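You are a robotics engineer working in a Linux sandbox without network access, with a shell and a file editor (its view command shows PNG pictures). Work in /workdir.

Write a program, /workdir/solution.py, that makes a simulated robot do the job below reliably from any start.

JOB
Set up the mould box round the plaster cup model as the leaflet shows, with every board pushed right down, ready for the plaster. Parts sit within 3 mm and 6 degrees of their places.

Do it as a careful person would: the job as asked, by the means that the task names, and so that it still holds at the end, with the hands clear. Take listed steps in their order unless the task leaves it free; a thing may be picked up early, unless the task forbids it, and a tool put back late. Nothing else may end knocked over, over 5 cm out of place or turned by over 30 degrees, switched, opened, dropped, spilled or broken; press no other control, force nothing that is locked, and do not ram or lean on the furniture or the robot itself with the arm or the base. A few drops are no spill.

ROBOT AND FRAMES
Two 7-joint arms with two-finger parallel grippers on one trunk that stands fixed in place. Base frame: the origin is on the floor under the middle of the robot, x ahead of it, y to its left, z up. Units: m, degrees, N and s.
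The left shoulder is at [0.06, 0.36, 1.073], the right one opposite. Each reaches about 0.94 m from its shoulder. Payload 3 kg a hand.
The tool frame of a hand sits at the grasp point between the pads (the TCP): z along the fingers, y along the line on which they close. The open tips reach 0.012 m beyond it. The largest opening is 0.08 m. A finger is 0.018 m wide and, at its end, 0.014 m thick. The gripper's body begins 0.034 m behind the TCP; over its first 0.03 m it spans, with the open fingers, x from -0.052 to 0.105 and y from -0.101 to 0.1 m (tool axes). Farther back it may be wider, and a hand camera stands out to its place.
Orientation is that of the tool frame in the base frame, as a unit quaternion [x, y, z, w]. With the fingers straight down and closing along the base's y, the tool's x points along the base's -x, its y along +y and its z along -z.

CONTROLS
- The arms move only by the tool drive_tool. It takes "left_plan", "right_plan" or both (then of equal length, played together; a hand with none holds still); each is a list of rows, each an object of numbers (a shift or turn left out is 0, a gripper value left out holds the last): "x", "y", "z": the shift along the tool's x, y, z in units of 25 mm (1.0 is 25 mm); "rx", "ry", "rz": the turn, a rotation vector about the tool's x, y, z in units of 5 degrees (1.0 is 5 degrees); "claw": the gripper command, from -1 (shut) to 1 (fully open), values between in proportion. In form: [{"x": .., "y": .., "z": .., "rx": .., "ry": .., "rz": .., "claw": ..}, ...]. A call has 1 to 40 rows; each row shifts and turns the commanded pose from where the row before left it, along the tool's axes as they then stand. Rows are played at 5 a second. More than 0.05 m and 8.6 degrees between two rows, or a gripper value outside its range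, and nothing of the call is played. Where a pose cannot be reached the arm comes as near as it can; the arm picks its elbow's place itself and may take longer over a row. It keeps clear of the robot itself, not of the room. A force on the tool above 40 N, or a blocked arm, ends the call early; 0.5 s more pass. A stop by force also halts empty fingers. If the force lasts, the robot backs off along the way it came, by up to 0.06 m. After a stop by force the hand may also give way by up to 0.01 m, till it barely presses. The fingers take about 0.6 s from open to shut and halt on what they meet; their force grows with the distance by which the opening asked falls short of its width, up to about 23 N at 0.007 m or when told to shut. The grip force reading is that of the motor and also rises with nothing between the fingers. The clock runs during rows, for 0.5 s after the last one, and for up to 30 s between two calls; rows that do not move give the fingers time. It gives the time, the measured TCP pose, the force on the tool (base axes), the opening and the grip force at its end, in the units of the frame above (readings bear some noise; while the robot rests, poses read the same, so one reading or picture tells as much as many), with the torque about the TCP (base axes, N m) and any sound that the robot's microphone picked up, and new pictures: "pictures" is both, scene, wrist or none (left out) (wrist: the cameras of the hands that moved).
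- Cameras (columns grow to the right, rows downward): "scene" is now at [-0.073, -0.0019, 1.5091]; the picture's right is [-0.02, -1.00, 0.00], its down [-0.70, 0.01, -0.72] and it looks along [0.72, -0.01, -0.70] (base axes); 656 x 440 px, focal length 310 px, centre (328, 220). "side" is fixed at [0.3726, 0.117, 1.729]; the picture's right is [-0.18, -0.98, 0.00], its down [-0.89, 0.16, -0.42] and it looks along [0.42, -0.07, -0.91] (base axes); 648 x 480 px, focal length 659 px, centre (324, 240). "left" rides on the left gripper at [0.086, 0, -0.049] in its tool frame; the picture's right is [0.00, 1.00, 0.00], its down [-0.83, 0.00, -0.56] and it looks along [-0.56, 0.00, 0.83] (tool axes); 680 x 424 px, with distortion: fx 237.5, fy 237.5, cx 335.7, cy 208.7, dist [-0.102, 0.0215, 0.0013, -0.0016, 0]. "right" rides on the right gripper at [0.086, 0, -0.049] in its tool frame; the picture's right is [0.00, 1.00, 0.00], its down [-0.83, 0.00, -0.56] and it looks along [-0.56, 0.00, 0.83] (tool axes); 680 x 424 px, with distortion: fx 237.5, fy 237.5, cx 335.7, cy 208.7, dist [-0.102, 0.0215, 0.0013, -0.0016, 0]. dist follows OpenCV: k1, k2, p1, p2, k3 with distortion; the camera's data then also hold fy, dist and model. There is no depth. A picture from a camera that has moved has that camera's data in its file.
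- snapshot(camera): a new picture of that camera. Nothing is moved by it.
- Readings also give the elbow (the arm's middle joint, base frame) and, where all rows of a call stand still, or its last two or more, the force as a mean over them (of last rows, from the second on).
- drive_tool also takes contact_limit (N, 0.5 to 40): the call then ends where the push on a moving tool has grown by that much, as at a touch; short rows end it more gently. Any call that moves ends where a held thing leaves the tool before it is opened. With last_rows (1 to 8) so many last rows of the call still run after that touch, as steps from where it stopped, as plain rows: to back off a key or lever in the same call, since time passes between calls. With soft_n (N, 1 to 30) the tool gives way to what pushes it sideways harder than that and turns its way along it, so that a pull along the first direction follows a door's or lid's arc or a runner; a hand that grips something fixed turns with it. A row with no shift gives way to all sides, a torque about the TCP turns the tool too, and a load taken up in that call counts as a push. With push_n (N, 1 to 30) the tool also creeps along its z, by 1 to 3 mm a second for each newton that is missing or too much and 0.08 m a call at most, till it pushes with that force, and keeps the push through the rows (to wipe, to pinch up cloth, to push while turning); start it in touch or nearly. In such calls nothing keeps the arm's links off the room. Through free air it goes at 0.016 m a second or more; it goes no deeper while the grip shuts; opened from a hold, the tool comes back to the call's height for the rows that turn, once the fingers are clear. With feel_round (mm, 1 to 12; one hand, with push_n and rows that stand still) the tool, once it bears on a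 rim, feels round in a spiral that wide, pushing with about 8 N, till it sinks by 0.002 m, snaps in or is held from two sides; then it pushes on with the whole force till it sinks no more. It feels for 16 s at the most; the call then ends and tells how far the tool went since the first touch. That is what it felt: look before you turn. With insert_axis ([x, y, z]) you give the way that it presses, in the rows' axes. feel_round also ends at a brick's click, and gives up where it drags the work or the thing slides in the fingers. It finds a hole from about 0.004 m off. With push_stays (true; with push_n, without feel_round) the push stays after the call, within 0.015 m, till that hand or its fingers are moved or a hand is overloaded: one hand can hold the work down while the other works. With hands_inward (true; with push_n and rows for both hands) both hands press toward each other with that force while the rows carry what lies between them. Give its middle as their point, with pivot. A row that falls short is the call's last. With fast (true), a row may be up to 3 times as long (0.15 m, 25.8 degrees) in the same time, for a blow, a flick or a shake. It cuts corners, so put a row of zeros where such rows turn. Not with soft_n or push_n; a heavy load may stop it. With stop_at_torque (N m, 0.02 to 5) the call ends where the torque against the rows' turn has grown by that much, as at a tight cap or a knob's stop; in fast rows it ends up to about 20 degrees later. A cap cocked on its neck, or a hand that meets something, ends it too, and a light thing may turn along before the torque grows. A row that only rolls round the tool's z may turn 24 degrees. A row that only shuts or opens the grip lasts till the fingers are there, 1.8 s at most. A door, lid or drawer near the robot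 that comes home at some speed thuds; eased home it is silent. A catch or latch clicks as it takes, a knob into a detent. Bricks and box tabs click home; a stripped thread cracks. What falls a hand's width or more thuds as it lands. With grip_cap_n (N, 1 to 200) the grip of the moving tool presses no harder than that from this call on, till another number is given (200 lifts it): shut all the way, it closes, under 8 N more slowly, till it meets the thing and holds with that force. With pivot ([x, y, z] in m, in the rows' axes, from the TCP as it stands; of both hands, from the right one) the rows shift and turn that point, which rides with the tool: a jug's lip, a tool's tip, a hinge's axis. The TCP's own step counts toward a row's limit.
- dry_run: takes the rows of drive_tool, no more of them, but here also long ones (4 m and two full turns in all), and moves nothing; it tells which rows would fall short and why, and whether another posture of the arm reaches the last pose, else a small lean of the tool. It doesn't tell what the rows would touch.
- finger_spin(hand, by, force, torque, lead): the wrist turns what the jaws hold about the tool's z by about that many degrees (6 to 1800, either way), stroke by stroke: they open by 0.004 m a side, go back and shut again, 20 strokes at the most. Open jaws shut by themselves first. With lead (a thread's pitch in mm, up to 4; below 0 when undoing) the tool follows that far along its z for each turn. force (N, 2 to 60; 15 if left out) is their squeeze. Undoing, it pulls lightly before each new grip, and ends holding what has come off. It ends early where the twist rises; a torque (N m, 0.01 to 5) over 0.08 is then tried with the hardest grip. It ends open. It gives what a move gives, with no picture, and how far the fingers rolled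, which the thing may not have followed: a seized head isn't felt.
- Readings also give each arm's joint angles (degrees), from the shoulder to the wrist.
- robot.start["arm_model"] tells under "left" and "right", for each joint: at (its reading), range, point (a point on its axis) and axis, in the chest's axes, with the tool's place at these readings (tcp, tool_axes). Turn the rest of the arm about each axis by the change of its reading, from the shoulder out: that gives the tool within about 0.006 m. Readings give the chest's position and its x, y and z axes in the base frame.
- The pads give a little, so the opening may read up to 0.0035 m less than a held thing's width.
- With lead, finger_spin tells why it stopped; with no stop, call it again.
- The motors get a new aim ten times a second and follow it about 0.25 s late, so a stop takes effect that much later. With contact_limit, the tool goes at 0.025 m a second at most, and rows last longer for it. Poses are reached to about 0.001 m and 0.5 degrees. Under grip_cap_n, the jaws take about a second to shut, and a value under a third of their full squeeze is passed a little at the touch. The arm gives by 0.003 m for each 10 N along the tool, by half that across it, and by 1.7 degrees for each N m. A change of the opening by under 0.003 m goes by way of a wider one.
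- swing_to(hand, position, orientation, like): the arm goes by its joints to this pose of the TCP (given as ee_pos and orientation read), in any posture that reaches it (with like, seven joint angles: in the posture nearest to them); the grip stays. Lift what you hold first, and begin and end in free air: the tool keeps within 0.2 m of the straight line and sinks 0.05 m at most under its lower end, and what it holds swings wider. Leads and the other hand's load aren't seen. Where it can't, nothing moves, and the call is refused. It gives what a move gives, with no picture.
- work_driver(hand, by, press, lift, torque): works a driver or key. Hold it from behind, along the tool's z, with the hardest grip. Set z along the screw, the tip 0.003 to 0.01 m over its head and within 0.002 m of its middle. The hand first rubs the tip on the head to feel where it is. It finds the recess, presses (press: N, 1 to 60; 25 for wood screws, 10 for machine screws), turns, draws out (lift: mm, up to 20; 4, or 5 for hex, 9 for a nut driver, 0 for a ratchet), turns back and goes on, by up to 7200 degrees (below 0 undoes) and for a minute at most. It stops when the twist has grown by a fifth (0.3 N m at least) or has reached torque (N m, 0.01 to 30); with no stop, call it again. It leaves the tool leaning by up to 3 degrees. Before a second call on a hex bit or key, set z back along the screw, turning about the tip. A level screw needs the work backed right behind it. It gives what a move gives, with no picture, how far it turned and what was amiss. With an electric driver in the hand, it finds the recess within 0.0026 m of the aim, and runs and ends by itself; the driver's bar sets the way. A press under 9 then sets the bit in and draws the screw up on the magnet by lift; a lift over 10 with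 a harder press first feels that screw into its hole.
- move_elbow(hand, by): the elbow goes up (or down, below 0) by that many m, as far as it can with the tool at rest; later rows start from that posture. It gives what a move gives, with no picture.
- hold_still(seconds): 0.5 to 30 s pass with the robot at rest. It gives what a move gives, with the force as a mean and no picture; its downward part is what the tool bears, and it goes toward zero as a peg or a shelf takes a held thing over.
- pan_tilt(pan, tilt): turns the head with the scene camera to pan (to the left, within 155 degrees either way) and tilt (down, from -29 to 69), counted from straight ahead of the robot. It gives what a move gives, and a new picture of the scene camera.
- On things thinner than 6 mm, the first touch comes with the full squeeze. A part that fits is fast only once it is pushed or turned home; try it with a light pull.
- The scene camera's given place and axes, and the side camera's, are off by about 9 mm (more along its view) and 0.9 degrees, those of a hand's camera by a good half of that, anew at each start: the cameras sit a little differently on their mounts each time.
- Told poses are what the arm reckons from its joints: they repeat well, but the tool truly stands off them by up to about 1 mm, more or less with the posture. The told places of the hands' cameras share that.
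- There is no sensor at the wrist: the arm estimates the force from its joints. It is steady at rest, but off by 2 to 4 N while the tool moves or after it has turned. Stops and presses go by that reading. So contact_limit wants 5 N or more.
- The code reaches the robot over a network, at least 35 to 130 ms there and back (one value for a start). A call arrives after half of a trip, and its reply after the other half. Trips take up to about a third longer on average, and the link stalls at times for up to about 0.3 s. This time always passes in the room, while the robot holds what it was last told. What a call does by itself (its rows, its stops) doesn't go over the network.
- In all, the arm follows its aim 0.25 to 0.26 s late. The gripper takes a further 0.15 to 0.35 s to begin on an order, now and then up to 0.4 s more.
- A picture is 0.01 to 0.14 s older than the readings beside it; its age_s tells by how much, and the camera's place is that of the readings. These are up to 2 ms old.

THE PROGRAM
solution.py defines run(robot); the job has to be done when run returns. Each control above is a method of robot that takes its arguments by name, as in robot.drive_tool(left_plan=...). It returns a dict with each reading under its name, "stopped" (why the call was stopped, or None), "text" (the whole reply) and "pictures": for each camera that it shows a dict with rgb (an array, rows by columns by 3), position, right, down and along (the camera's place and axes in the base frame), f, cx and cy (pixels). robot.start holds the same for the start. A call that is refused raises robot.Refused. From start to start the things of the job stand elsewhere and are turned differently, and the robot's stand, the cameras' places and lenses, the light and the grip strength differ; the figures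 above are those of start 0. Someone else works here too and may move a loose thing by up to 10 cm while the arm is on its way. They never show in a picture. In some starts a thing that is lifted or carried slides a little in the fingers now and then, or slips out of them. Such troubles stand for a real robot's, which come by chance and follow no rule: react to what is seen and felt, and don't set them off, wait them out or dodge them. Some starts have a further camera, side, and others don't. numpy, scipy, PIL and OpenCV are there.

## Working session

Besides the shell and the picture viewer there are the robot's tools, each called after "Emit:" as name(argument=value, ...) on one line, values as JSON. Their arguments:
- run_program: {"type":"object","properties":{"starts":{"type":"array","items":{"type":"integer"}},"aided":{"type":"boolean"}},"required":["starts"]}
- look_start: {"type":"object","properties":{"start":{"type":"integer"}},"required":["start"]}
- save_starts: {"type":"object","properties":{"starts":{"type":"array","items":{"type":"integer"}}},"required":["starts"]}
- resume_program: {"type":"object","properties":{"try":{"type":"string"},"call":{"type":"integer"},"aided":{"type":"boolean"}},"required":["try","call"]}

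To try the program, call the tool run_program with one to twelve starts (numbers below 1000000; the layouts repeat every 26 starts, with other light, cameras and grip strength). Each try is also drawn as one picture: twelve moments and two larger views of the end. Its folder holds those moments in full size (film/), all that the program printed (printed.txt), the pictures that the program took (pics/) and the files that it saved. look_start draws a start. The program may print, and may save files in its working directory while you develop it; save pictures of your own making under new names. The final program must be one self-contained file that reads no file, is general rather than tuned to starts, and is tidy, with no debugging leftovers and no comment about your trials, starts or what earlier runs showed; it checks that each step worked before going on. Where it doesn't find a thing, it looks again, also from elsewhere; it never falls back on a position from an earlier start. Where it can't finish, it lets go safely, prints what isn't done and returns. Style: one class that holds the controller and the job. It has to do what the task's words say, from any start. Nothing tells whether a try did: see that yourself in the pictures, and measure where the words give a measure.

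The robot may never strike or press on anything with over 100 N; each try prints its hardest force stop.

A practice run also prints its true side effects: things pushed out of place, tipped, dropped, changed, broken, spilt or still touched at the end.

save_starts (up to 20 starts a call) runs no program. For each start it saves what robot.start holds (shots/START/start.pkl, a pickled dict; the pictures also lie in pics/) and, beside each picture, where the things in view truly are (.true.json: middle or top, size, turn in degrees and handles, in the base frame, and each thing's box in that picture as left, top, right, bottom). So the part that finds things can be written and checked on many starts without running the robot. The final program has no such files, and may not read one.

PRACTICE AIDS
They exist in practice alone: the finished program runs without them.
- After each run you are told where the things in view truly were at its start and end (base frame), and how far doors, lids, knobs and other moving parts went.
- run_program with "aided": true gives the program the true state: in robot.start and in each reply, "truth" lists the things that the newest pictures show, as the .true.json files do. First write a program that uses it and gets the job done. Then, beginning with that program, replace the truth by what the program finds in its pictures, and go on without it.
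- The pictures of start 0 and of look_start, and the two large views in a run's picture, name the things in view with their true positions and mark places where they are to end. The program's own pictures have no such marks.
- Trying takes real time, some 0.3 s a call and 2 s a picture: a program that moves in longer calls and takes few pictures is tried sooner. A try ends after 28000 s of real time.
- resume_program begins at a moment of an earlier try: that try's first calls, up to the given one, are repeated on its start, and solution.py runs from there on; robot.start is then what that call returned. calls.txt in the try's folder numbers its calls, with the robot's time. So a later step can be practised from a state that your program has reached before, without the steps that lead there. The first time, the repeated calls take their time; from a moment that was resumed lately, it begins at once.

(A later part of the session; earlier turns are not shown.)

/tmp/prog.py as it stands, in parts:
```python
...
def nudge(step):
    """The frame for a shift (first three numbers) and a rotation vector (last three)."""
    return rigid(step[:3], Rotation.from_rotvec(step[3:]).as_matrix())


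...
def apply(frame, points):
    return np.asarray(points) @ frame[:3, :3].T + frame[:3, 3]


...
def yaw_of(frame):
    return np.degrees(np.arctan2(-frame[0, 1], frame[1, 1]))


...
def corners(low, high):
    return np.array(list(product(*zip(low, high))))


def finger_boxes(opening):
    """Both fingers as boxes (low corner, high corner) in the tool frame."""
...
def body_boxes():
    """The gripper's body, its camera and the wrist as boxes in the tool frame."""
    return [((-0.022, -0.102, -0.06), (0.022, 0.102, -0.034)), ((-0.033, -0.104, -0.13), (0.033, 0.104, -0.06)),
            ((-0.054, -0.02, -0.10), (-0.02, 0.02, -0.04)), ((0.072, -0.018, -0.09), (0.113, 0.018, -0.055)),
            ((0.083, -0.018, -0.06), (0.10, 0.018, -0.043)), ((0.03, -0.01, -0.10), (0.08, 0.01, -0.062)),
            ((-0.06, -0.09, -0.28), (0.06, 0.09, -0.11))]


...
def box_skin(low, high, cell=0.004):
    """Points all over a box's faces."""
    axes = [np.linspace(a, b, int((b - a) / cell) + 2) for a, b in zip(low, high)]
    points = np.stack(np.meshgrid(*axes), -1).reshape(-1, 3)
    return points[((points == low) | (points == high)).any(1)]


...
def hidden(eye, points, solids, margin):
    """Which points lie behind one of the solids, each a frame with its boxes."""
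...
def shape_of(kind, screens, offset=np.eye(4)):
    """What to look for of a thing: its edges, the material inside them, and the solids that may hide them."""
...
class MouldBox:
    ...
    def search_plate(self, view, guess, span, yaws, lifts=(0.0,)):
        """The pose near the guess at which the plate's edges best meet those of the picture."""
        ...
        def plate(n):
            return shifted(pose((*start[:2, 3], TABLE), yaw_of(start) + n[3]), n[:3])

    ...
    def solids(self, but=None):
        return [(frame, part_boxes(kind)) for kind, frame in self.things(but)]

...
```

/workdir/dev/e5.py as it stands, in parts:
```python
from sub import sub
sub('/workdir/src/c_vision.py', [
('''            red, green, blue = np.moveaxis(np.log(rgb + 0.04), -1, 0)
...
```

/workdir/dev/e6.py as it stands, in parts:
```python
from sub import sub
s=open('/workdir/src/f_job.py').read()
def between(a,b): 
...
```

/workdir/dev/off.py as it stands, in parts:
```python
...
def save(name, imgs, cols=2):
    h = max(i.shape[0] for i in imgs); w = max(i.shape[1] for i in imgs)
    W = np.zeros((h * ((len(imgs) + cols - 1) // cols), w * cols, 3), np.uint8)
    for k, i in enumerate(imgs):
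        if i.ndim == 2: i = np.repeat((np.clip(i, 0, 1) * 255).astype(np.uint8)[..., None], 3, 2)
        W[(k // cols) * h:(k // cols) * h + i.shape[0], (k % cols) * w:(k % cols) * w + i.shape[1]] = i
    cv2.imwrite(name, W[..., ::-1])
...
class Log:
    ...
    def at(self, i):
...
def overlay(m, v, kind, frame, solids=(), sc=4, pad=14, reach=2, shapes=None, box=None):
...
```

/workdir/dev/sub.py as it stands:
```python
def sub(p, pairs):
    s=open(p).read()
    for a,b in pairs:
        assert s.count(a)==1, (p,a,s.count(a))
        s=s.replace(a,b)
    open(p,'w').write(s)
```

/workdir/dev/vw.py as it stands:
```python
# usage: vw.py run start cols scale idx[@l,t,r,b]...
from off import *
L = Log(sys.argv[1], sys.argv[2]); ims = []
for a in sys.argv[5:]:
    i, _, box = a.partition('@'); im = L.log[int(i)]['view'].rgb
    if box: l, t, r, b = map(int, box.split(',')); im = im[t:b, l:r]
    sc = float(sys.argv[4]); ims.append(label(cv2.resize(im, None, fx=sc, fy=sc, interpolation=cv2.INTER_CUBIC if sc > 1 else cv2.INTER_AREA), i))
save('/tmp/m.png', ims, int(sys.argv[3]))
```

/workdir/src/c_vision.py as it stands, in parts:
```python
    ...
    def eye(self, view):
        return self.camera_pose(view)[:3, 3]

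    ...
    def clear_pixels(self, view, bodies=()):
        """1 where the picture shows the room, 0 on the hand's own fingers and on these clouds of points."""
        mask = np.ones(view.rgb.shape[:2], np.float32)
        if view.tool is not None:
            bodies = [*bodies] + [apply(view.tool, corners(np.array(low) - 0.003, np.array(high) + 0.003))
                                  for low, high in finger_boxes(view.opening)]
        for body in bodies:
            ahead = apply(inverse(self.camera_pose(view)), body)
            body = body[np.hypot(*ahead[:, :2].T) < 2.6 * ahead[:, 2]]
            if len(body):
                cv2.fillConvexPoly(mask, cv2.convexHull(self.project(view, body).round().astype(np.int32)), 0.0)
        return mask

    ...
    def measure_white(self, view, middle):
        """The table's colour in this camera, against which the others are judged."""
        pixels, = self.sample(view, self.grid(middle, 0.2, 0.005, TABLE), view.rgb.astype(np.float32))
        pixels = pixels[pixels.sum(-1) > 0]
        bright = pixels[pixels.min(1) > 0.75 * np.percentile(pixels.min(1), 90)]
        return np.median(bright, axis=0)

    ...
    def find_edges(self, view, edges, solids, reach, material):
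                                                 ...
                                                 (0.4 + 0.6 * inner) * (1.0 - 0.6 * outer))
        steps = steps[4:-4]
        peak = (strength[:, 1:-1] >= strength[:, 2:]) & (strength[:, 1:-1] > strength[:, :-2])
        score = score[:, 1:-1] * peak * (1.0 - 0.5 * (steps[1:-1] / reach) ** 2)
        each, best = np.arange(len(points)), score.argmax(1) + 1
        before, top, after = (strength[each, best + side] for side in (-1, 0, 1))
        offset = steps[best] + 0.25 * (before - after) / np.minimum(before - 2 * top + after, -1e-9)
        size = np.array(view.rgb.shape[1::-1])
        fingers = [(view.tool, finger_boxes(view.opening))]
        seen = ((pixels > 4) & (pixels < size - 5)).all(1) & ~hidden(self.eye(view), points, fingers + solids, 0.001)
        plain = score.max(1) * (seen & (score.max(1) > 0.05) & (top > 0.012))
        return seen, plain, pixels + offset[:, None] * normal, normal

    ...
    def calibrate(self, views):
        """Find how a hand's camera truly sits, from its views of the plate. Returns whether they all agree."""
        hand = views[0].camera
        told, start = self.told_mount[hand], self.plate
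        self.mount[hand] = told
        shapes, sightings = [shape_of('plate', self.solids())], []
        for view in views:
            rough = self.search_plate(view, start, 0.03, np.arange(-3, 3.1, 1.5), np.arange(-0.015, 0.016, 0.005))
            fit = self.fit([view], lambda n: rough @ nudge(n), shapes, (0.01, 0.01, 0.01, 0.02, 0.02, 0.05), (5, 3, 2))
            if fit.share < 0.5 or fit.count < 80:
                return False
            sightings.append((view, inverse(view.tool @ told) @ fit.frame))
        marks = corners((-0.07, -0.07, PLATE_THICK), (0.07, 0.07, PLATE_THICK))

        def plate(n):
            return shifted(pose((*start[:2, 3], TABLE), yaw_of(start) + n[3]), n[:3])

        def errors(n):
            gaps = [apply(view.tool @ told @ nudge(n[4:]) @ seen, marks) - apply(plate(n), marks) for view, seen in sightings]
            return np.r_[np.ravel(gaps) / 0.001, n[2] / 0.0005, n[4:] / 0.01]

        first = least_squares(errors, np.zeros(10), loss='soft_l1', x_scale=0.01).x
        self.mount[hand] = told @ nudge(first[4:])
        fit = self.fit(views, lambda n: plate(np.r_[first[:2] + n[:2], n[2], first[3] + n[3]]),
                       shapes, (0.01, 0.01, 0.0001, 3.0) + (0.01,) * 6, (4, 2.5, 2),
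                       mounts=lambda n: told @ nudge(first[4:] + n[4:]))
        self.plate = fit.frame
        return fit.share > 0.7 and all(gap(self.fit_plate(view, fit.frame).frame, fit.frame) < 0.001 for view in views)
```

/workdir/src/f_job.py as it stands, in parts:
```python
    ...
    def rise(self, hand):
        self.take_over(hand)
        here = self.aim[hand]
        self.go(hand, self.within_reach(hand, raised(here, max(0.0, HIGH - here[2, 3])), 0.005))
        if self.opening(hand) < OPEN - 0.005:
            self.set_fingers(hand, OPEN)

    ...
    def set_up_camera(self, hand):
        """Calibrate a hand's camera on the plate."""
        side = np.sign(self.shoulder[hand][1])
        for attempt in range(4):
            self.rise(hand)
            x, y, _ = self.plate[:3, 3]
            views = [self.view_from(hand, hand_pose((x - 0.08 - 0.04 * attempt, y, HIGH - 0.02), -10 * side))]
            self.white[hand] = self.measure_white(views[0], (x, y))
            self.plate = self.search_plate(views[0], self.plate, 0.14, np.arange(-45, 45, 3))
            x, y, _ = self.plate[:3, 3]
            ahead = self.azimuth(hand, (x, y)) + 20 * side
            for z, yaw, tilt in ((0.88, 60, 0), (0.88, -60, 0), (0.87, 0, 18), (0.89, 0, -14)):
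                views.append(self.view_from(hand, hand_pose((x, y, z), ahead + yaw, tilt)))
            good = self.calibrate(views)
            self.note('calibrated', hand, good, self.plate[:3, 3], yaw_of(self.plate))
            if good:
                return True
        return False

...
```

```bash
cd /workdir/dev; python vw.py 11 137 3 0.75 0 1 2 5 6 7 8 9 10; cat > /tmp/t.py <<'E'
from off import *
L=Log(11,137)
for i in (0,5,10):
    m,v=L.at(i)
    print(i,[ (t['centre'],t['yaw']) for t in L.log[i]['truth'] if 'plate' in t['name']], m.plate[:3,3], m.white, v.focal, v.dist)
E
cp /tmp/t.py t40.py; python t40.py
```

```text
0 [([0.783, 0.061, 0.769], -95.0)] [0.758 0.054 0.74 ] {'scene': array([248., 234., 231.])} [237.5 237.5] [-0.102   0.0215  0.0013 -0.0016  0.    ]
5 [([0.783, 0.061, 0.769], -95.0)] [0.7828 0.0607 0.7399] {'scene': array([248., 234., 231.]), 'right': array([209.0791, 191.0107, 181.0942], dtype=float32)} [237.5 237.5] [-0.102   0.0215  0.0013 -0.0016  0.    ]
10 [([0.783, 0.061, 0.769], -95.0)] [0.7478 0.0627 0.7399] {'scene': array([248., 234., 231.]), 'right': array([209.0791, 191.0107, 181.0942], dtype=float32), 'left': array([224.9673, 213.2236, 203.4004], dtype=float32)} [237.5 237.5] [-0.102   0.0215  0.0013 -0.0016  0.    ]
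```

View /tmp/m.png

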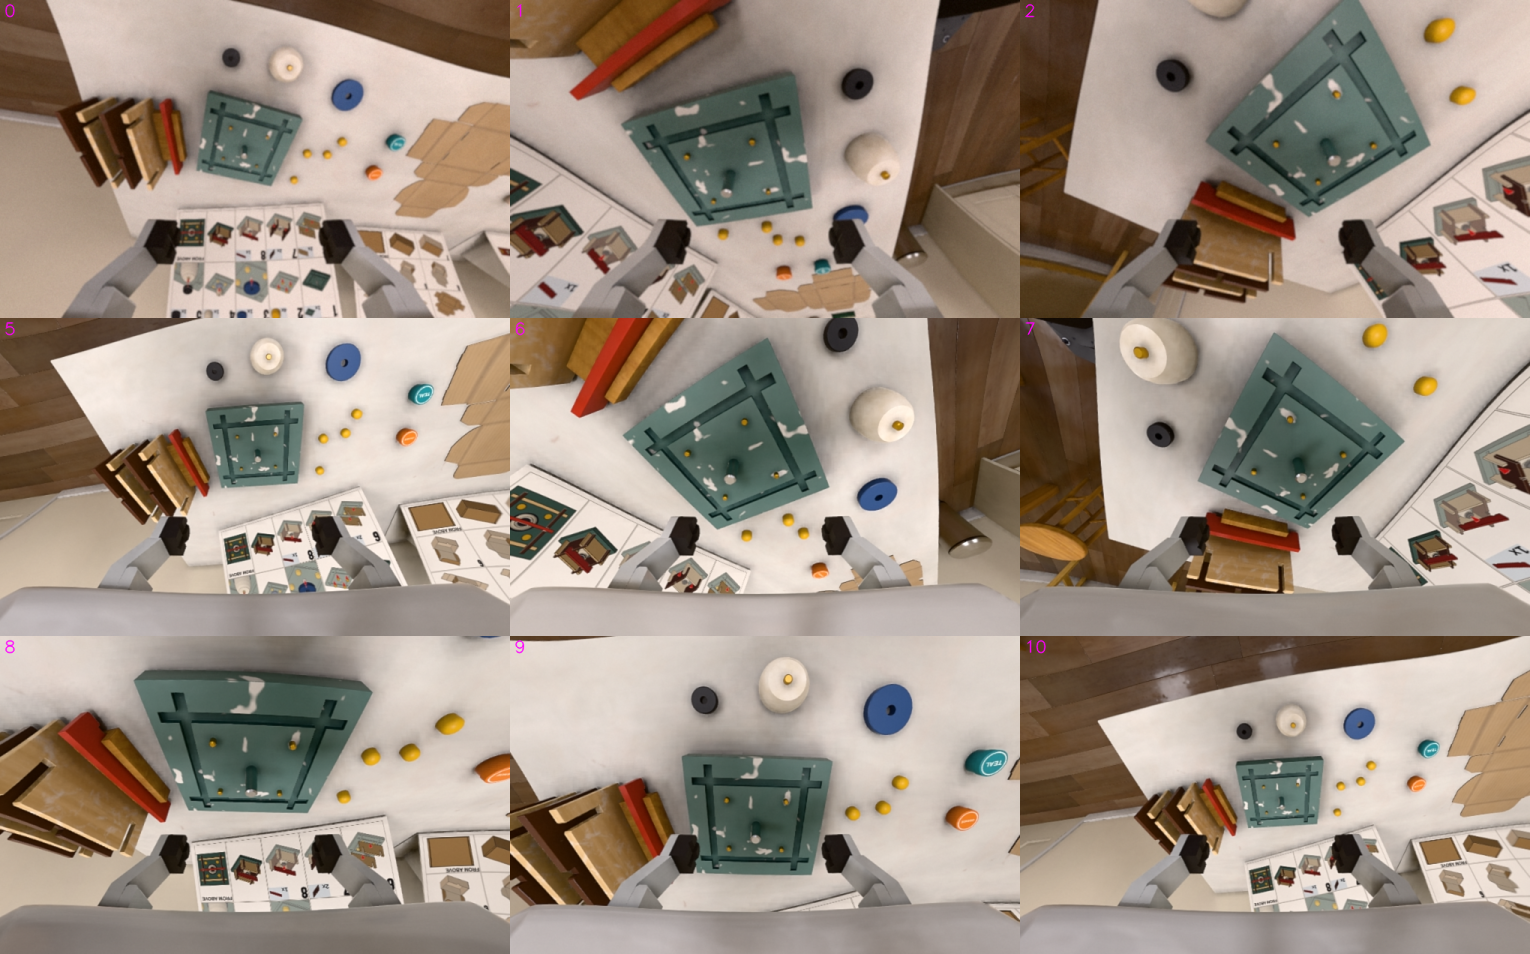

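```bash
cd /workdir/dev; cat > t40.py <<'E'
from off import *
L=Log(11,137)
m,v=L.at(9)
print(m.told_mount['left'], m.told_mount['right'])
views=[L.at(i)[1] for i in range(5,10)]
start=m.plate
shapes=[shape_of('plate', m.solids())]
ims=[]
for view in views:
    rough = m.search_plate(view, start, 0.03, np.arange(-3, 3.1, 1.5), np.arange(-0.015, 0.016, 0.005))
    fit = m.fit([view], lambda n: rough @ nudge(n), shapes, (0.01, 0.01, 0.01, 0.02, 0.02, 0.05), (5, 3, 2))
    print(rough[:3,3], fit.frame[:3,3], fit.share, fit.count)
    ims.append(overlay(m,view,'plate',fit.frame,sc=2))
m0,_=L.at(5)
ims.append(overlay(m0,views[0],'plate',m0.plate,sc=2))
save('/tmp/m.png',ims,3)
E
python t40.py
```

```text
[[ 0.001  -0.8278 -0.561   0.0806]
 [ 1.      0.0004  0.0012 -0.0006]
 [-0.0008 -0.561   0.8278 -0.0414]
 [ 0.      0.      0.      1.    ]] [[-0.0008 -0.8281 -0.5605  0.0856]
 [ 1.     -0.0008 -0.0002 -0.0002]
 [-0.0003 -0.5605  0.8281 -0.0495]
 [ 0.      0.      0.      1.    ]]
[0.7778 0.0567 0.7299] [0.7864 0.0565 0.718 ] 0.9702702702702702 359
[0.7678 0.0647 0.7449] [0.7683 0.0654 0.7439] 0.3032581453634085 121
[0.7778 0.0547 0.7249] [0.7784 0.055  0.7254] 0.525 210
[0.7618 0.0607 0.7249] [0.7631 0.0613 0.7215] 0.5094850948509485 188
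[0.7758 0.0567 0.7249] [0.7747 0.0564 0.7271] 0.5540540540540541 205
```

View /tmp/m.png

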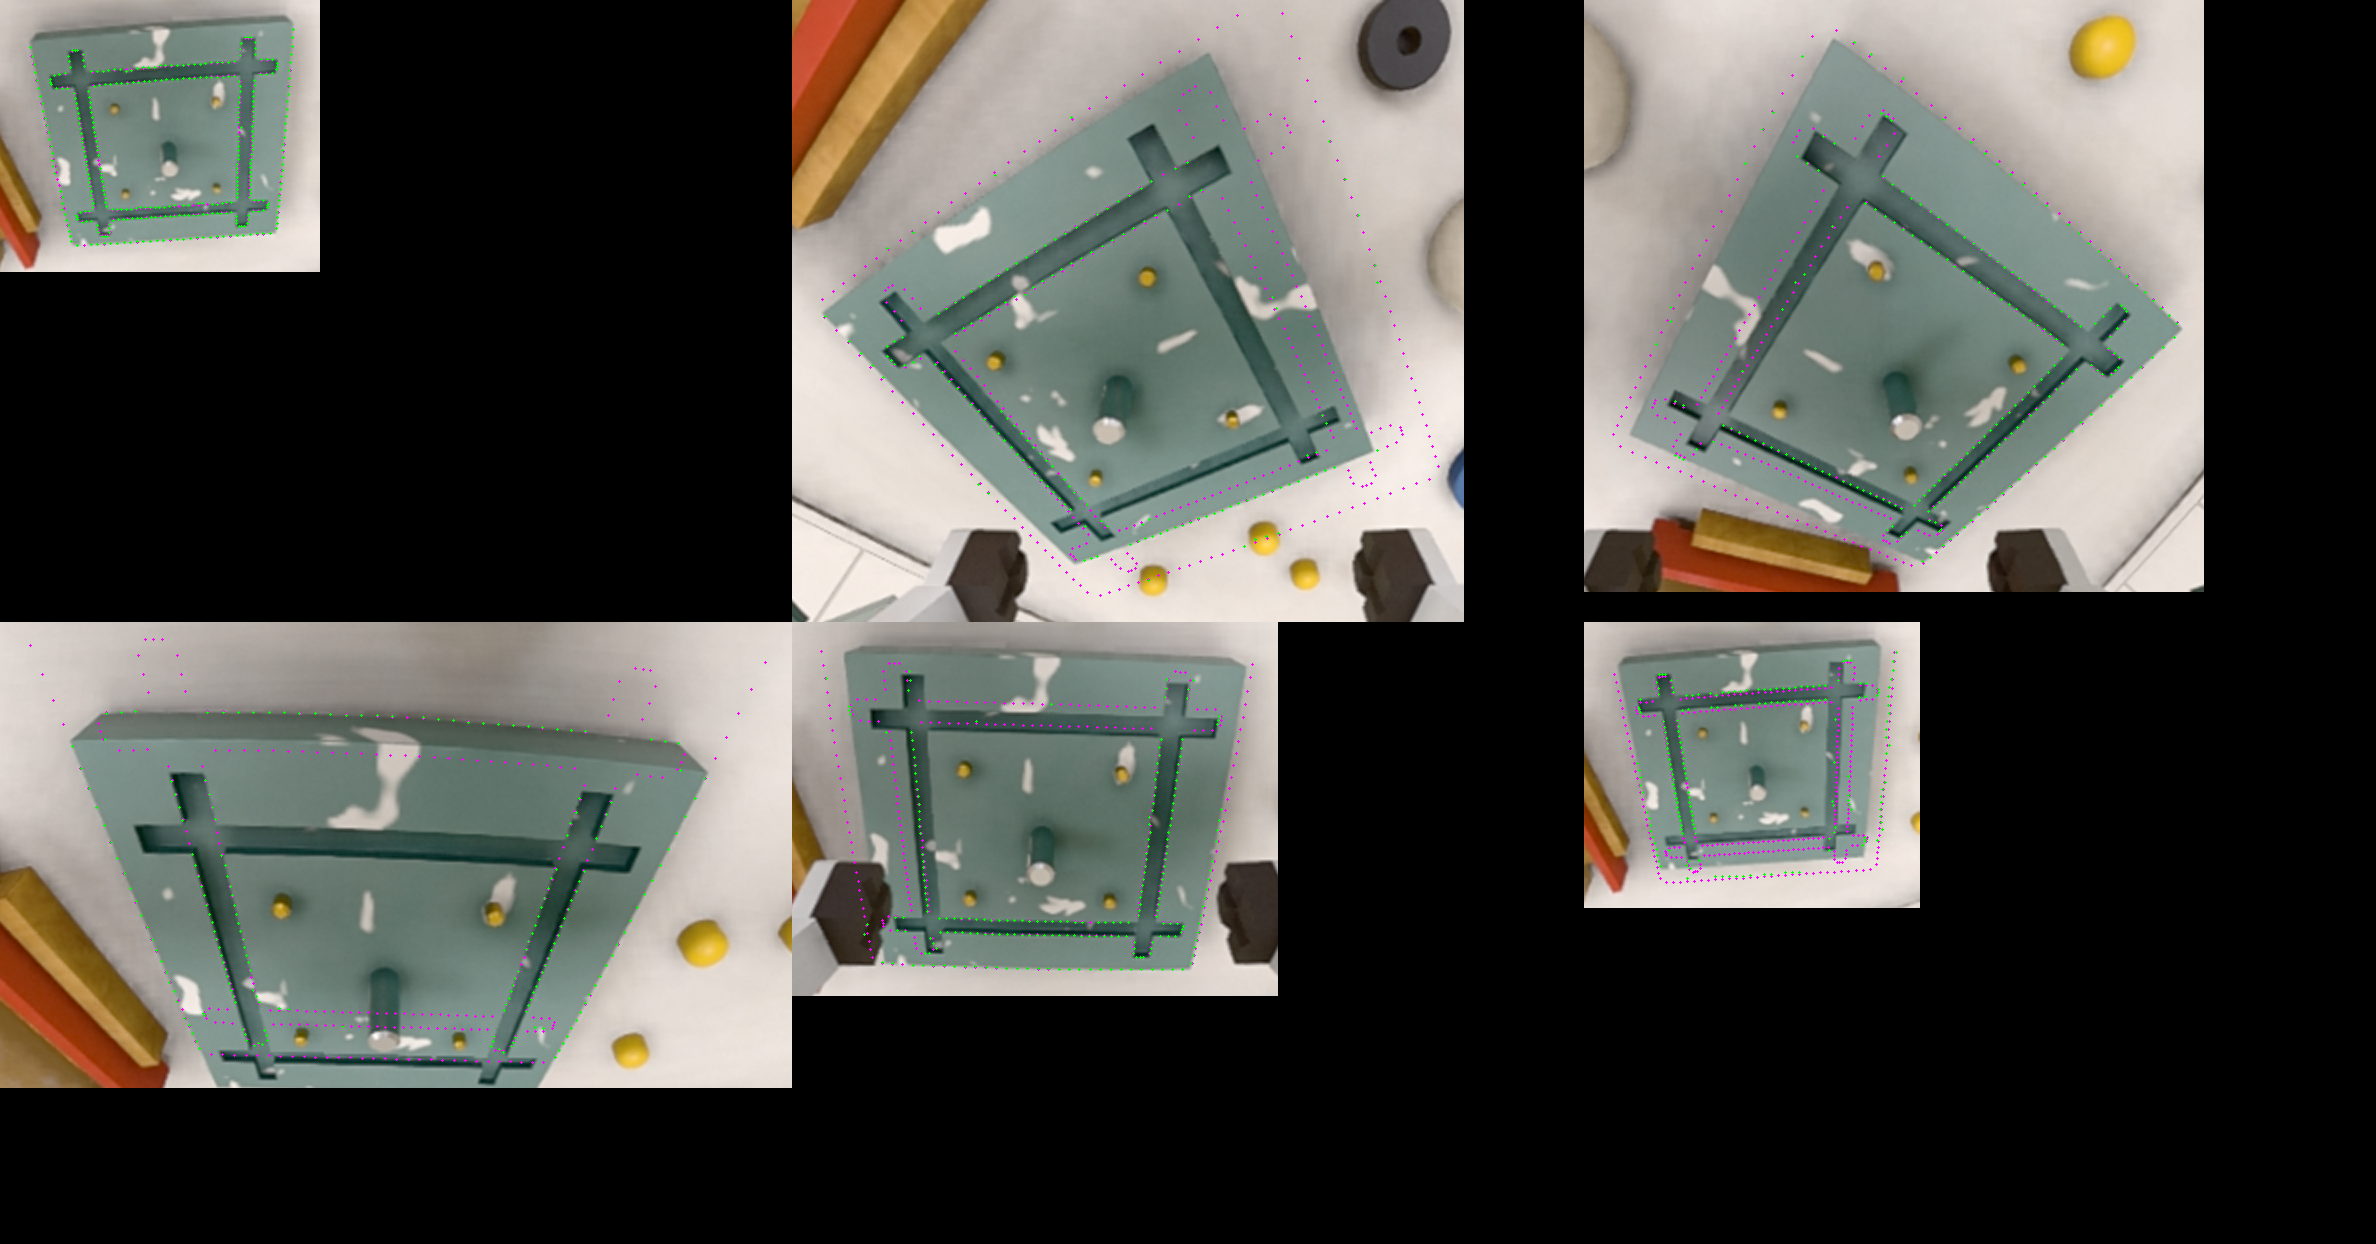

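```bash
cd /workdir/dev; cat sub.py; cat > /tmp/e.py <<'E'
import sys; sys.path.insert(0,'/workdir/dev')
from sub import sub
sub('/workdir/src/c_vision.py',[
("""            bodies = [*bodies] + [apply(view.tool, corners(np.array(low) - 0.003, np.array(high) + 0.003))
                                  for low, high in finger_boxes(view.opening)]
""","""            bodies = [*bodies] + [apply(view.tool, box_skin(np.array(low) - 0.003, np.array(high) + 0.003, 0.01))
                                  for low, high in finger_boxes(view.opening) + body_boxes()[:1]]
"""),
("on the hand's own fingers and on","on the hand itself and on"),
("""        fingers = [(view.tool, finger_boxes(view.opening))]
        seen = ((pixels > 4) & (pixels < size - 5)).all(1) & ~hidden(self.eye(view), points, fingers + solids, 0.001)
""","""        hand = [(view.tool, finger_boxes(view.opening) + body_boxes()[:1])]
        seen = ((pixels > 4) & (pixels < size - 5)).all(1) & ~hidden(self.eye(view), points, hand + solids, 0.001)
"""),
("""        self.mount[hand] = told
        shapes, sightings""","""        shapes, sightings"""),
("rough = self.search_plate(view, start, 0.03, np.arange(-3, 3.1, 1.5), np.arange(-0.015, 0.016, 0.005))",
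 "rough = self.search_plate(view, start, 0.05, np.arange(-4.5, 4.6, 1.5), np.arange(-0.03, 0.031, 0.005))"),
])
sub('/workdir/src/f_job.py',[
("""        side = np.sign(self.shoulder[hand][1])
        for attempt in range(4):
            self.rise(hand)
            x, y, _ = self.plate[:3, 3]
""","""        side, rough = np.sign(self.shoulder[hand][1]), self.plate
        for attempt in range(4):
            self.rise(hand)
            self.plate, self.mount[hand] = rough, self.told_mount[hand]
            x, y, _ = rough[:3, 3]
"""),
("self.plate = self.search_plate(views[0], self.plate, 0.14, np.arange(-45, 45, 3))","self.plate = self.search_plate(views[0], rough, 0.14, np.arange(-45, 45, 3), (0.0, -0.018, 0.018))"),
])
E
python /tmp/e.py; cat > t41.py <<'E'
from off import *
for run,s in [(11,137),(11,128),(11,131),(10,127),(10,118),(9,110)]:
  L=Log(run,s)
  for a in (0,5):
    m,v=L.at(a); t=time.time()
    hand=v.camera
    views=[L.at(i)[1] for i in range(a,a+5)]
    m.white[hand]=m.measure_white(v,m.plate[:2,3])
    m.plate=m.search_plate(views[0], m.plate, 0.14, np.arange(-45, 45, 3), (0.0, -0.018, 0.018)); p=m.plate[:3,3]
    ok=m.calibrate(views)
    print(s,hand,ok,p,m.plate[:3,3],round(yaw_of(m.plate),2),[(t['centre'],t['yaw']) for t in L.log[a]['truth'] if 'plate' in t['name']], m.told_mount[hand][:3,3], m.mount[hand][:3,3], round(time.time()-t,1))
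E
python t41.py
```

```text
def sub(p, pairs):
    s=open(p).read()
    for a,b in pairs:
        assert s.count(a)==1, (p,a,s.count(a))
        s=s.replace(a,b)
    open(p,'w').write(s)
137 right True [0.782 0.056 0.74 ] [0.7828 0.0607 0.7399] -5.33 [([0.783, 0.061, 0.769], -95.0)] [ 0.0856 -0.0002 -0.0495] [ 0.088  -0.0004 -0.0463] 7.2
137 left True [0.7848 0.0567 0.7219] [0.7834 0.0607 0.7398] -5.65 [([0.783, 0.061, 0.769], -95.0)] [ 0.0806 -0.0006 -0.0414] [ 0.0886 -0.0003 -0.0622] 7.6
128 right True [0.785 0.055 0.74 ] [0.7911 0.059  0.74  ] 82.09 [([0.791, 0.059, 0.769], -98.0)] [ 0.0856 -0.0006 -0.0494] [ 0.0802  0.0001 -0.0452] 9.0
128 left True [0.7951 0.056  0.74  ] [0.7911 0.0587 0.7399] 82.09 [([0.791, 0.059, 0.769], -98.0)] [ 0.086  -0.0013 -0.0483] [ 0.0859 -0.002  -0.0461] 7.4
131 right False [0.8   0.065 0.722] [0.7903 0.0723 0.7401] 79.01 [([0.79, 0.072, 0.769], -101.0)] [ 0.0832  0.     -0.0458] [ 0.0907  0.0033 -0.0612] 6.6
131 right True [0.86  0.028 0.722] [0.8491 0.0361 0.7399] 81.49 [([0.849, 0.036, 0.769], -99.0)] [ 0.0832  0.     -0.0458] [ 0.09    0.0033 -0.0614] 6.8
127 right True [0.81 0.09 0.74] [0.8135 0.0945 0.7398] -4.83 [([0.814, 0.094, 0.769], -95.0)] [ 0.0865 -0.0006 -0.0494] [ 0.0806  0.0027 -0.0426] 6.8
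127 left True [0.8055 0.0935 0.7398] [0.8142 0.0931 0.7401] -5.24 [([0.814, 0.094, 0.769], -95.0)] [ 0.0865 -0.0004 -0.0482] [ 0.0834  0.002  -0.0549] 6.9
118 right True [0.779 0.085 0.74 ] [0.7767 0.087  0.7401] 0.34 [([0.776, 0.087, 0.769], -90.0)] [ 0.0865 -0.0004 -0.0496] [ 0.0881  0.0003 -0.0487] 7.4
118 left True [0.7647 0.086  0.7401] [0.7759 0.0874 0.7399] 0.17 [([0.776, 0.087, 0.769], -90.0)] [ 0.0869 -0.0006 -0.0483] [ 0.0802  0.0018 -0.0439] 6.9
110 right True [0.804 0.046 0.74 ] [0.7997 0.0503 0.7401] -1.4 [([0.8, 0.05, 0.769], -91.0)] [ 0.0863 -0.0007 -0.0493] [ 0.0887  0.0029 -0.0505] 7.0
110 left True [0.7957 0.0513 0.7401] [0.7992 0.0491 0.7401] -1.46 [([0.8, 0.05, 0.769], -91.0)] [ 0.0867 -0.0007 -0.0478] [ 0.0808 -0.0021 -0.0427] 7.2
```

```bash
cd /workdir; for s in 128 129; do echo == $s; grep -v '\[view' runs/011_start$s/notes.txt | grep -v -E 'racked|  held| plate True|in place|hover' | cut -c1-170 | awk '/STEP pale/{f=1} f' ; done
```

```text
== 128
 100  158.0 STEP pale ('right', 1.7509110930654226, ([-0.   ,  0.   ,  0.074]), 7.016709298534876e-15)
 111  178.5 grasp pale False [-0.0005 -0.0001  0.0003] 0.0087
 112  178.5 taken [-0.0005 -0.0001 -0.0001] 0.8803
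 115  183.9 held 0.0013 0.6901 0.0087
 117  186.5 held 0.0006 0.8791 0.0087
 119  190.6 PUSH 0 False -0.0000 -0.0030 before [-0.0004 -0.0003 -0.0001] [-0.2161  0.0593  0.0439] after [-0.0007 -0.0002] [-2.9 -1.4  5. ]
 126  201.0 pressed pale 0.0000 0.0002 [-3.2 -6.  22. ]
 130  204.4 verified True
 130  204.4 STEP pale ('right', 1.9705226549681036, ([-0.   ,  0.   ,  0.074]), 7.016709298534876e-15)
 139  217.9 grasp pale False [-0.0003  0.0001  0.0005] 0.0087
 140  217.9 taken [-0.0003  0.     -0.0002] 0.8239
 143  223.8 held 0.0006 0.7676 0.0087
 145  226.4 held 0.0021 0.7283 0.0087
 148  231.4   ! drive_tool stopped in row 6 (right hand): the force on the tool changed by as much as was a [0.6198 0.057  0.8347]
 148  231.4 PUSH 0 True 0.0023 -0.0030 before [ 0.0005 -0.0001  0.0003] [-0.1272 -0.1322 -0.2456] after [ 0.0002 -0.0004] [-1.   0.2  1.1]
 150  233.0 held 0.0031 0.7558 0.0087
 154  244.1 set down [-0.0015 -0.0004  0.0009]
 172  263.9 survey {} [0.6767 0.0415]
 172  263.9 STEP pale ('right', 1.8401001946149376, ([-0.   ,  0.   ,  0.074]), 7.016709298534876e-15)
 182  286.5 grasp pale False [-0.0004 -0.0004 -0.0005] 0.0087
 183  286.5 taken [ 0.0001 -0.0001 -0.0005] 0.8681
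 187  293.3 held 0.0001 0.8077 0.0087
 189  296.0 held 0.0002 0.8352 0.0087
 193  302.1 PUSH 0 False 0.0000 -0.0030 before [ 0.0001 -0.0002 -0.0001] [ 0.1441 -0.2285  0.2328] after [ 0.0002 -0.0004] [-2.  -0.8  5. ]
 200  312.2 pressed pale 0.0000 0.0000 [-2.  -6.5 24.7]
 204  315.7 verified True
 213  330.0 grasp dark False [ 0.0001  0.0004 -0.0004] 0.0090
 214  330.0 taken [-0.0004  0.0005 -0.0002] 0.8919
 216  334.4 DROPPED dark 8 17 [ 0.726  -0.0189  0.9384]
 218  337.6 DROP VIEWS dark 63
 228  346.9 LANDED [([0.708, -0.065, 0.797], 15.0, 28, [0.739, 0.854])] source [ 0.8075 -0.2298  0.746 ] plate [0.6769 0.0419 0.7403]
 242  366.0 grasp dark False [ 0.0005 -0.0004  0.0002] 0.0090
 243  366.0 taken [-0.0005  0.0004 -0.0003] 0.8267
 245  372.2 DROPPED dark 17 27 [ 0.6988 -0.0506  0.9382]
 247  375.4 DROP VIEWS dark 74
 258  388.5 LANDED [([0.748, -0.063, 0.814], 115.0, 84, [0.757, 0.872])] source [ 0.8011 -0.1549  0.746 ] plate [0.6769 0.0419 0.7403]
 284  427.6 survey {'pale': 1, 'dark': 2} [0.6762 0.041 ]
 298  453.2 survey {'pale': 1, 'dark': 2} [0.6772 0.041 ]
 309  477.9 survey {'pale': 1, 'dark': 2} [0.6766 0.0415]
 331  522.7 survey {'pale': 1, 'dark': 2} [0.6765 0.0413]
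 344  545.8 survey {'pale': 1, 'dark': 2} [0.6768 0.0404]
 357  573.3 survey {'pale': 1, 'dark': 2} [0.6768 0.0412]
 378  617.2 survey {'pale': 1, 'dark': 2} [0.6766 0.0408]
 392  642.5 survey {'pale': 1, 'dark': 2} [0.6765 0.0411]
 405  669.3 survey {'pale': 1, 'dark': 2} [0.6771 0.0414]
== 129
 142  219.7 STEP pale ('right', 2.087189630309862, ([-0.   ,  0.   ,  0.074]), 7.016709298534876e-15)
 150  237.6 grasp pale False [0.     0.0004 0.0004] 0.0088
 151  237.6 taken [-0.     -0.0002  0.0003] 0.8333
 154  242.6 held 0.0001 0.8571 0.0088
 156  245.2 held 0.0001 0.8571 0.0088
 159  250.0 PUSH 0 False -0.0002 -0.0030 before [0.0003 0.0001 0.0004] [ 0.1061  0.004  -0.1034] after [-0.0002  0.0001] [-1.  -1.8  5.2]
 166  259.7 pressed pale 0.0000 0.0013 [-1.4 -1.5 22.2]
 172  268.4 pressed pale -0.0450 0.0012 [-1.5 -3.5 23.5]
 178  277.2 pressed pale 0.0450 0.0012 [-2.3 -2.5 22.4]
 184  285.9 pressed pale 0.0000 0.0013 [-1.5 -0.3 21.5]
 190  294.6 pressed pale -0.0450 0.0013 [-0.2 -4.3 24. ]
 196  303.5 pressed pale 0.0450 0.0011 [-2.3  1.5 20.5]
 202  312.1 pressed pale 0.0000 0.0013 [-1.5 -3.7 20.1]
 208  320.8 pressed pale -0.0450 0.0012 [-2.8 -0.7 21.6]
 214  329.7 pressed pale 0.0450 0.0009 [-1.2 -3.3 21.4]
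 221  339.1 pressed pale 0.0000 0.0011 [-0.6 -3.7 23.6]
 225  342.4 verified True
 225  342.4 STEP pale ('right', 2.0096958311929876, ([-0.   ,  0.   ,  0.074]), 7.016709298534876e-15)
 234  357.4 grasp pale False [-0.0001 -0.0002  0.0005] 0.0088
 235  357.4 taken [-0.0001  0.0002  0.0003] 0.8750
 238  364.5 held 0.0001 0.8512 0.0088
 240  367.5 held 0.0003 0.7738 0.0088
 244  373.4   ! drive_tool stopped in row 6 (right hand): the force on the tool changed by as much as was a [0.6007 0.0472 0.8365]
 244  373.4 PUSH 0 True 0.0041 -0.0030 before [ 0.     -0.0002 -0.0001] [ 0.1371  0.0234 -0.2784] after [-0.0005 -0.0002] [ 0.7 -0.6  1.4]
 246  374.8 held 0.0041 0.8225 0.0088
 249  386.6 set down [0.0004 0.0001 0.0025]
 263  401.8 survey {} [0.6586 0.0564]
 263  401.8 STEP pale ('right', 2.193958433228931, ([-0.   ,  0.   ,  0.074]), 7.016709298534876e-15)
 271  420.5 grasp pale False [-0.0001 -0.0002 -0.0001] 0.0088
 272  420.5 taken [-0.0003  0.      0.001 ] 0.8466
 275  427.7 held 0.0003 0.8580 0.0088
 277  430.5 held 0.0006 0.8182 0.0088
 280  435.6   ! drive_tool stopped in row 6 (right hand): the force on the tool changed by as much as was a [0.6004 0.0476 0.8351]
 280  435.6 PUSH 0 True 0.0020 -0.0030 before [-0.0004 -0.0005  0.0004] [-0.2025  0.1433 -0.2599] after [-0.0004 -0.0011] [-0.5 -1.7  1.8]
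 286  444.8   ! drive_tool stopped in row 9 (right hand): the force on the tool changed by as much as was a [0.6041 0.0472 0.8586]
 286  444.8 pressed pale 0.0000 0.0023 [-0.6  0.5 -1.7]
 291  452.6 pressed pale -0.0450 0.0010 [-0.4 -2.6 24. ]
 297  461.5 pressed pale 0.0450 0.0007 [-0.7 -5.5 24.2]
 303  470.0 pressed pale 0.0000 0.0009 [-1.6 -4.6 26. ]
 307  473.2 verified True
 316  488.2 grasp dark False [-0.0002 -0.0002 -0.0005] 0.0090
 317  488.2 taken [-0.0005 -0.0015 -0.0008] 0.6857
 319  492.7 DROPPED dark 9 16 [0.6504 0.0494 0.9375]
 321  495.6 DROP VIEWS dark 74
 331  504.3 LANDED [([0.729, -0.155, 0.789], -28.0, 8, [0.746, 0.831])] source [ 0.6959 -0.2144  0.746 ] plate [0.6586 0.0569 0.7399]
 353  535.7 survey {'pale': 1, 'dark': 1, 'bar': 1} [0.6586 0.0569]
 367  562.0 survey {'pale': 1, 'dark': 1, 'bar': 1} [0.6586 0.0569]
 381  593.3 survey {'pale': 1, 'dark': 1, 'bar': 1} [0.6586 0.0569]
 401  642.8 survey {'pale': 1, 'dark': 1, 'bar': 1} [0.6586 0.0569]
 415  667.4 survey {'pale': 1, 'dark': 1, 'bar': 1} [0.6586 0.0569]
 428  698.3 survey {'pale': 2, 'dark': 1, 'bar': 1} [0.6586 0.0569]
 446  745.3 survey {'pale': 2, 'dark': 1, 'bar': 1} [0.6586 0.0569]
 459  771.0 survey {'pale': 2, 'dark': 1, 'bar': 1} [0.6586 0.0569]
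 470  800.5 survey {'pale': 2, 'dark': 1, 'bar': 1} [0.6586 0.0569]
```

```bash
cd /workdir; grep -h -E 'PUSH|down |LOST|stopped|sound' runs/011_start*/notes.txt | grep -v 'PUSH 0 False' | cut -c1-210 | head -60; echo; grep -c 'PUSH 0 False' runs/011_start*/notes.txt; ls runs/011_start134; grep -n -B8 -A6 '40 N\|above' runs/011_start134/notes.txt | cut -c1-200 | head -50
```

```text
  69  115.0   ! drive_tool stopped in row 13 (left hand): the force on the tool changed by as much as was a [0.7914 0.0596 0.7971]
  69  115.0 PUSH 0 True 0.0004 -0.0040 before [-0.0005 -0.0004 -0.0005] [0.2528 0.0743 0.2997] after [-0.0007 -0.    ] [-3.8  1.1  0. ]
  86  138.2   ! drive_tool stopped in row 8 (left hand): the force on the tool changed by as much as was as [0.7915 0.059  0.836 ]
  86  138.2 PUSH 0 True 0.0005 -0.0040 before [0.0005 0.0003 0.0004] [-0.1548 -0.0214 -0.0971] after [-0.0004 -0.    ] [-1.5 -1.3  1.4]
 148  231.4   ! drive_tool stopped in row 6 (right hand): the force on the tool changed by as much as was a [0.6198 0.057  0.8347]
 148  231.4 PUSH 0 True 0.0023 -0.0030 before [ 0.0005 -0.0001  0.0003] [-0.1272 -0.1322 -0.2456] after [ 0.0002 -0.0004] [-1.   0.2  1.1]
 154  244.1 set down [-0.0015 -0.0004  0.0009]
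 244  373.4   ! drive_tool stopped in row 6 (right hand): the force on the tool changed by as much as was a [0.6007 0.0472 0.8365]
 244  373.4 PUSH 0 True 0.0041 -0.0030 before [ 0.     -0.0002 -0.0001] [ 0.1371  0.0234 -0.2784] after [-0.0005 -0.0002] [ 0.7 -0.6  1.4]
 249  386.6 set down [0.0004 0.0001 0.0025]
 280  435.6   ! drive_tool stopped in row 6 (right hand): the force on the tool changed by as much as was a [0.6004 0.0476 0.8351]
 280  435.6 PUSH 0 True 0.0020 -0.0030 before [-0.0004 -0.0005  0.0004] [-0.2025  0.1433 -0.2599] after [-0.0004 -0.0011] [-0.5 -1.7  1.8]
 286  444.8   ! drive_tool stopped in row 9 (right hand): the force on the tool changed by as much as was a [0.6041 0.0472 0.8586]
  70  116.8   ! drive_tool stopped in row 13 (left hand): the force on the tool changed by as much as was a [0.7836 0.0475 0.7969]
  70  116.8 PUSH 0 True -0.0000 -0.0040 before [ 0.0004 -0.0001 -0.0001] [-0.0711 -0.1461  0.1197] after [-0.0004  0.0003] [-0.1  0.9  1.6]
 120  198.4   ! drive_tool stopped in row 7 (left hand): the force on the tool changed by as much as was as [0.7134 0.0648 0.8356]
 120  198.4 PUSH 0 True -0.0005 -0.0040 before [-0.0004 -0.0002  0.0002] [ 0.1151 -0.1487 -0.0884] after [-0.0003 -0.0004] [0.2 0.3 1.6]
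 212  342.4   ! drive_tool stopped in row 13 (right hand): the force on the tool changed by as much as was  [ 0.7039 -0.2283  0.8205]
 212  342.4 set down [ 0.0001 -0.0003  0.0001]
 246  400.8 set down [-0.0004  0.0001  0.0031]
 283  457.2   ! drive_tool stopped in row 11 (right hand): the force on the tool changed by as much as was  [0.6767 0.1088 0.8327]
 283  457.2 down True -0.0005 [-0.4 -0.8 -0.2]
 330  527.3   ! drive_tool stopped in row 3 (right hand): the force on the tool changed by as much as was a [ 0.7695 -0.0885  0.7912]
  53   95.8   ! drive_tool stopped in row 16 (left hand): the force on the tool changed by as much as was a [0.7965 0.08   0.779 ]
  53   95.8 PUSH 0 True 0.0004 -0.0040 before [ 0.0003 -0.0005  0.0006] [-0.0559 -0.2212  0.0736] after [-0.0002  0.0002] [-1.4 -0.1  0.2]
 104  168.7   ! drive_tool stopped in row 6 (left hand): the force on the tool changed by as much as was as [0.7062 0.0802 0.8399]
 104  168.7 PUSH 0 True 0.0054 -0.0040 before [-0.0002  0.0004  0.0005] [-0.1842  0.0344 -0.21  ] after [-0.0008  0.0007] [-0.1  1.  -0.4]
 110  175.7   ! drive_tool stopped in row 8 (left hand): the force on the tool changed by as much as was as [0.7047 0.0804 0.8346]
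 110  175.7 PUSH 1 True 0.0001 -0.0040 before [0.0004 0.0005 0.0002] [-0.1842  0.0344 -0.2143] after [0.0006 0.0006] [-0.8 -0.5  2.3]
 141  226.7   ! drive_tool stopped in row 6 (right hand): the force on the tool changed by as much as was a [0.7204 0.0234 0.8371]
 141  226.7 PUSH 0 True 0.0042 -0.0030 before [-0.0006 -0.0001 -0.0002] [-0.2255  0.0662 -0.0379] after [-0.0013 -0.0003] [-0.1  1.2  1.9]
 146  233.4 PUSH 1 False 0.0004 -0.0030 before [0.0001 0.0002 0.0003] [-0.2255  0.0661  0.005 ] after [-0.0004  0.0005] [-0.5 -2.3  5.6]
  60  100.8   ! drive_tool stopped in row 6 (left hand): the force on the tool changed by as much as was as [0.7881 0.0815 0.8097]
  60  100.8 PUSH 0 True 0.0318 -0.0040 before [-0.      0.0003 -0.0001] [-0.0932 -0.0811  0.1976] after [-0.0003  0.0005] [-0.9 -1.6  1.3]
  64  107.5   ! drive_tool stopped in row 17 (left hand): the force on the tool changed by as much as was a [0.7878 0.0822 0.7781]
  64  107.5 PUSH 1 True 0.0002 -0.0040 before [-0.0001 -0.0002  0.0001] [-0.0124  0.0008 -0.3039] after [0.     0.0001] [-1.9  0.4  0.7]
 133  208.8   ! drive_tool stopped in row 6 (right hand): the force on the tool changed by as much as was a [0.7236 0.0382 0.8326]
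 133  208.8 PUSH 0 True 0.0001 -0.0030 before [ 0.     -0.0001 -0.    ] [ 0.2608  0.0316 -0.3147] after [-0.0001  0.0002] [ 0.   0.9 -0.4]
 165  254.3 PUSH 1 False 0.0013 -0.0030 before [-0.0005 -0.0003  0.0003] [-0.1754  0.1748  0.0009] after [-0.0006 -0.0006] [-0.9  0.1  6.6]
  80  131.8   ! drive_tool stopped in row 13 (left hand): the force on the tool changed by as much as was a [0.7919 0.0941 0.7964]
  80  131.8 PUSH 0 True 0.0001 -0.0040 before [-0.     -0.     -0.0003] [-0.1887 -0.0089 -0.2216] after [-0.      0.0005] [-1.9 -1.5  2.2]
 111  175.8   ! drive_tool stopped in row 6 (left hand): the force on the tool changed by as much as was as [0.7487 0.0618 0.8402]
 111  175.8 PUSH 0 True 0.0051 -0.0040 before [-0.0003 -0.0004 -0.0001] [ 0.1878  0.2251 -0.1755] after [-0.0009  0.0002] [-0.9 -1.3  0.2]
 116  181.5 PUSH 1 False -0.0001 -0.0040 before [0.0005 0.     0.0001] [ 0.1878  0.2251 -0.152 ] after [-0.0002  0.0008] [-0.7  1.6  7.2]
 150  236.3   ! drive_tool stopped in row 6 (right hand): the force on the tool changed by as much as was a [0.7164 0.0671 0.8331]
 150  236.3 PUSH 0 True -0.0000 -0.0030 before [ 0.0001 -0.0005  0.0001] [ 0.1109 -0.1662 -0.1477] after [-0.0002  0.    ] [ 1.1 -0.1  2. ]
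 177  277.5   ! drive_tool stopped in row 7 (right hand): the force on the tool changed by as much as was a [0.5977 0.0597 0.8364]
 177  277.5 PUSH 0 True 0.0015 -0.0030 before [-0.0001  0.      0.0002] [-0.1674 -0.094   0.1004] after [-0.0007 -0.0006] [-0.5 -0.2  0.4]
 187  290.1   ! drive_tool stopped in row 6 (right hand): the force on the tool passed its limit at 40 N (t [0.5987 0.0606 0.8568]
 210  327.8 down False -0.0004 [-0.7 -0.9  2.9]
  54   97.0   ! drive_tool stopped in row 7 (left hand): the held thing left the tool; the commanded pose i [0.6914 0.2061 0.8323]
 174  287.4   ! drive_tool stopped in row 6 (right hand): the force on the tool changed by as much as was a [0.7273 0.0475 0.837 ]
 174  287.4 PUSH 0 True 0.0039 -0.0030 before [ 0.0003  0.0002 -0.0005] [-0.0633  0.0793  0.2302] after [0.0002 0.0003] [-0.3  0.   1.7]
 178  293.1   ! drive_tool stopped in row 6 (right hand): the force on the tool changed by as much as was a [0.7276 0.0476 0.8371]
 178  293.1 PUSH 1 True 0.0039 -0.0030 before [ 0.0001 -0.0001 -0.    ] [-0.0633  0.0793  0.2327] after [-0.0003  0.0001] [ 0.   2.  -0.4]
 182  298.5   ! drive_tool stopped in row 6 (right hand): the force on the tool changed by as much as was a [0.7286 0.0476 0.8363]
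 182  298.5 PUSH 2 True 0.0030 -0.0030 before [ 0.0001 -0.0001  0.0001] [-0.0633  0.0793  0.2765] after [-0.0008  0.0002] [-1.6 -3.9 -0.6]
 188  306.4 PUSH 3 False 0.0038 -0.0030 before [ 0.0004 -0.0004 -0.0001] [ 0.0169 -0.1641  0.2596] after [-0.0003 -0.0005] [-1.7 -3.2  6.9]
 194  314.2   ! drive_tool stopped in row 5 (right hand): the force on the tool changed by as much as was a [0.7265 0.0479 0.8381]
 194  314.2 PUSH 4 True 0.0045 -0.0030 before [ 0.0004 -0.0005  0.0006] [ 0.0169 -0.1641  0.2617] after [ 0.     -0.0004] [ 0.  -0.5  2.3]

runs/011_start128/notes.txt:3
runs/011_start129/notes.txt:4
runs/011_start130/notes.txt:2
runs/011_start131/notes.txt:8
runs/011_start132/notes.txt:1
runs/011_start133/notes.txt:3
runs/011_start134/notes.txt:3
runs/011_start135/notes.txt:4
runs/011_start136/notes.txt:3
runs/011_start137/notes.txt:0
runs/011_start138/notes.txt:5
runs/011_start139/notes.txt:3
calls.txt
film
film.png
log.pkl
notes.txt
pics
printed.txt
solution.py
134- 174  272.1 plate True [-0.0014  0.0001  0.0008] -0.6710
135- 177  277.5   ! drive_tool stopped in row 7 (right hand): the force on the tool changed by as much as was a [0.5977 0.0597 0.8364]
136- 177  277.5 PUSH 0 True 0.0015 -0.0030 before [-0.0001  0.      0.0002] [-0.1674 -0.094   0.1004] after [-0.0007 -0.0006] [-0.5 -0.2  0.4]
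137-      [view 52 call 180]
138-      [view 53 call 182]
139- 182  282.7 in place pale [0.0022 0.0016] 0.6788 112 1.0
140-      [view 54 call 184]
141- 184  284.4 in place pale [0.002  0.0014] 0.7325 115 1.0
142: 187  290.1   ! drive_tool stopped in row 6 (right hand): the force on the tool passed its limit at 40 N (t [0.5987 0.0606 0.8568]
143- 187  290.1 pressed pale 0.0000 0.0009 [ 0.7 -1.1  0.7]
144-      [view 55 call 190]
145- 190  292.5 in place pale [-0.0001  0.0004] 0.9300 93 1.0
146- 190  292.5 verified True
147- 190  292.5 STEP dark ('right', 0.27962082138633454, ([-0.009,  0.   ,  0.074]), 7.016709298534876e-15)
148-      [view 56 call 192]
```

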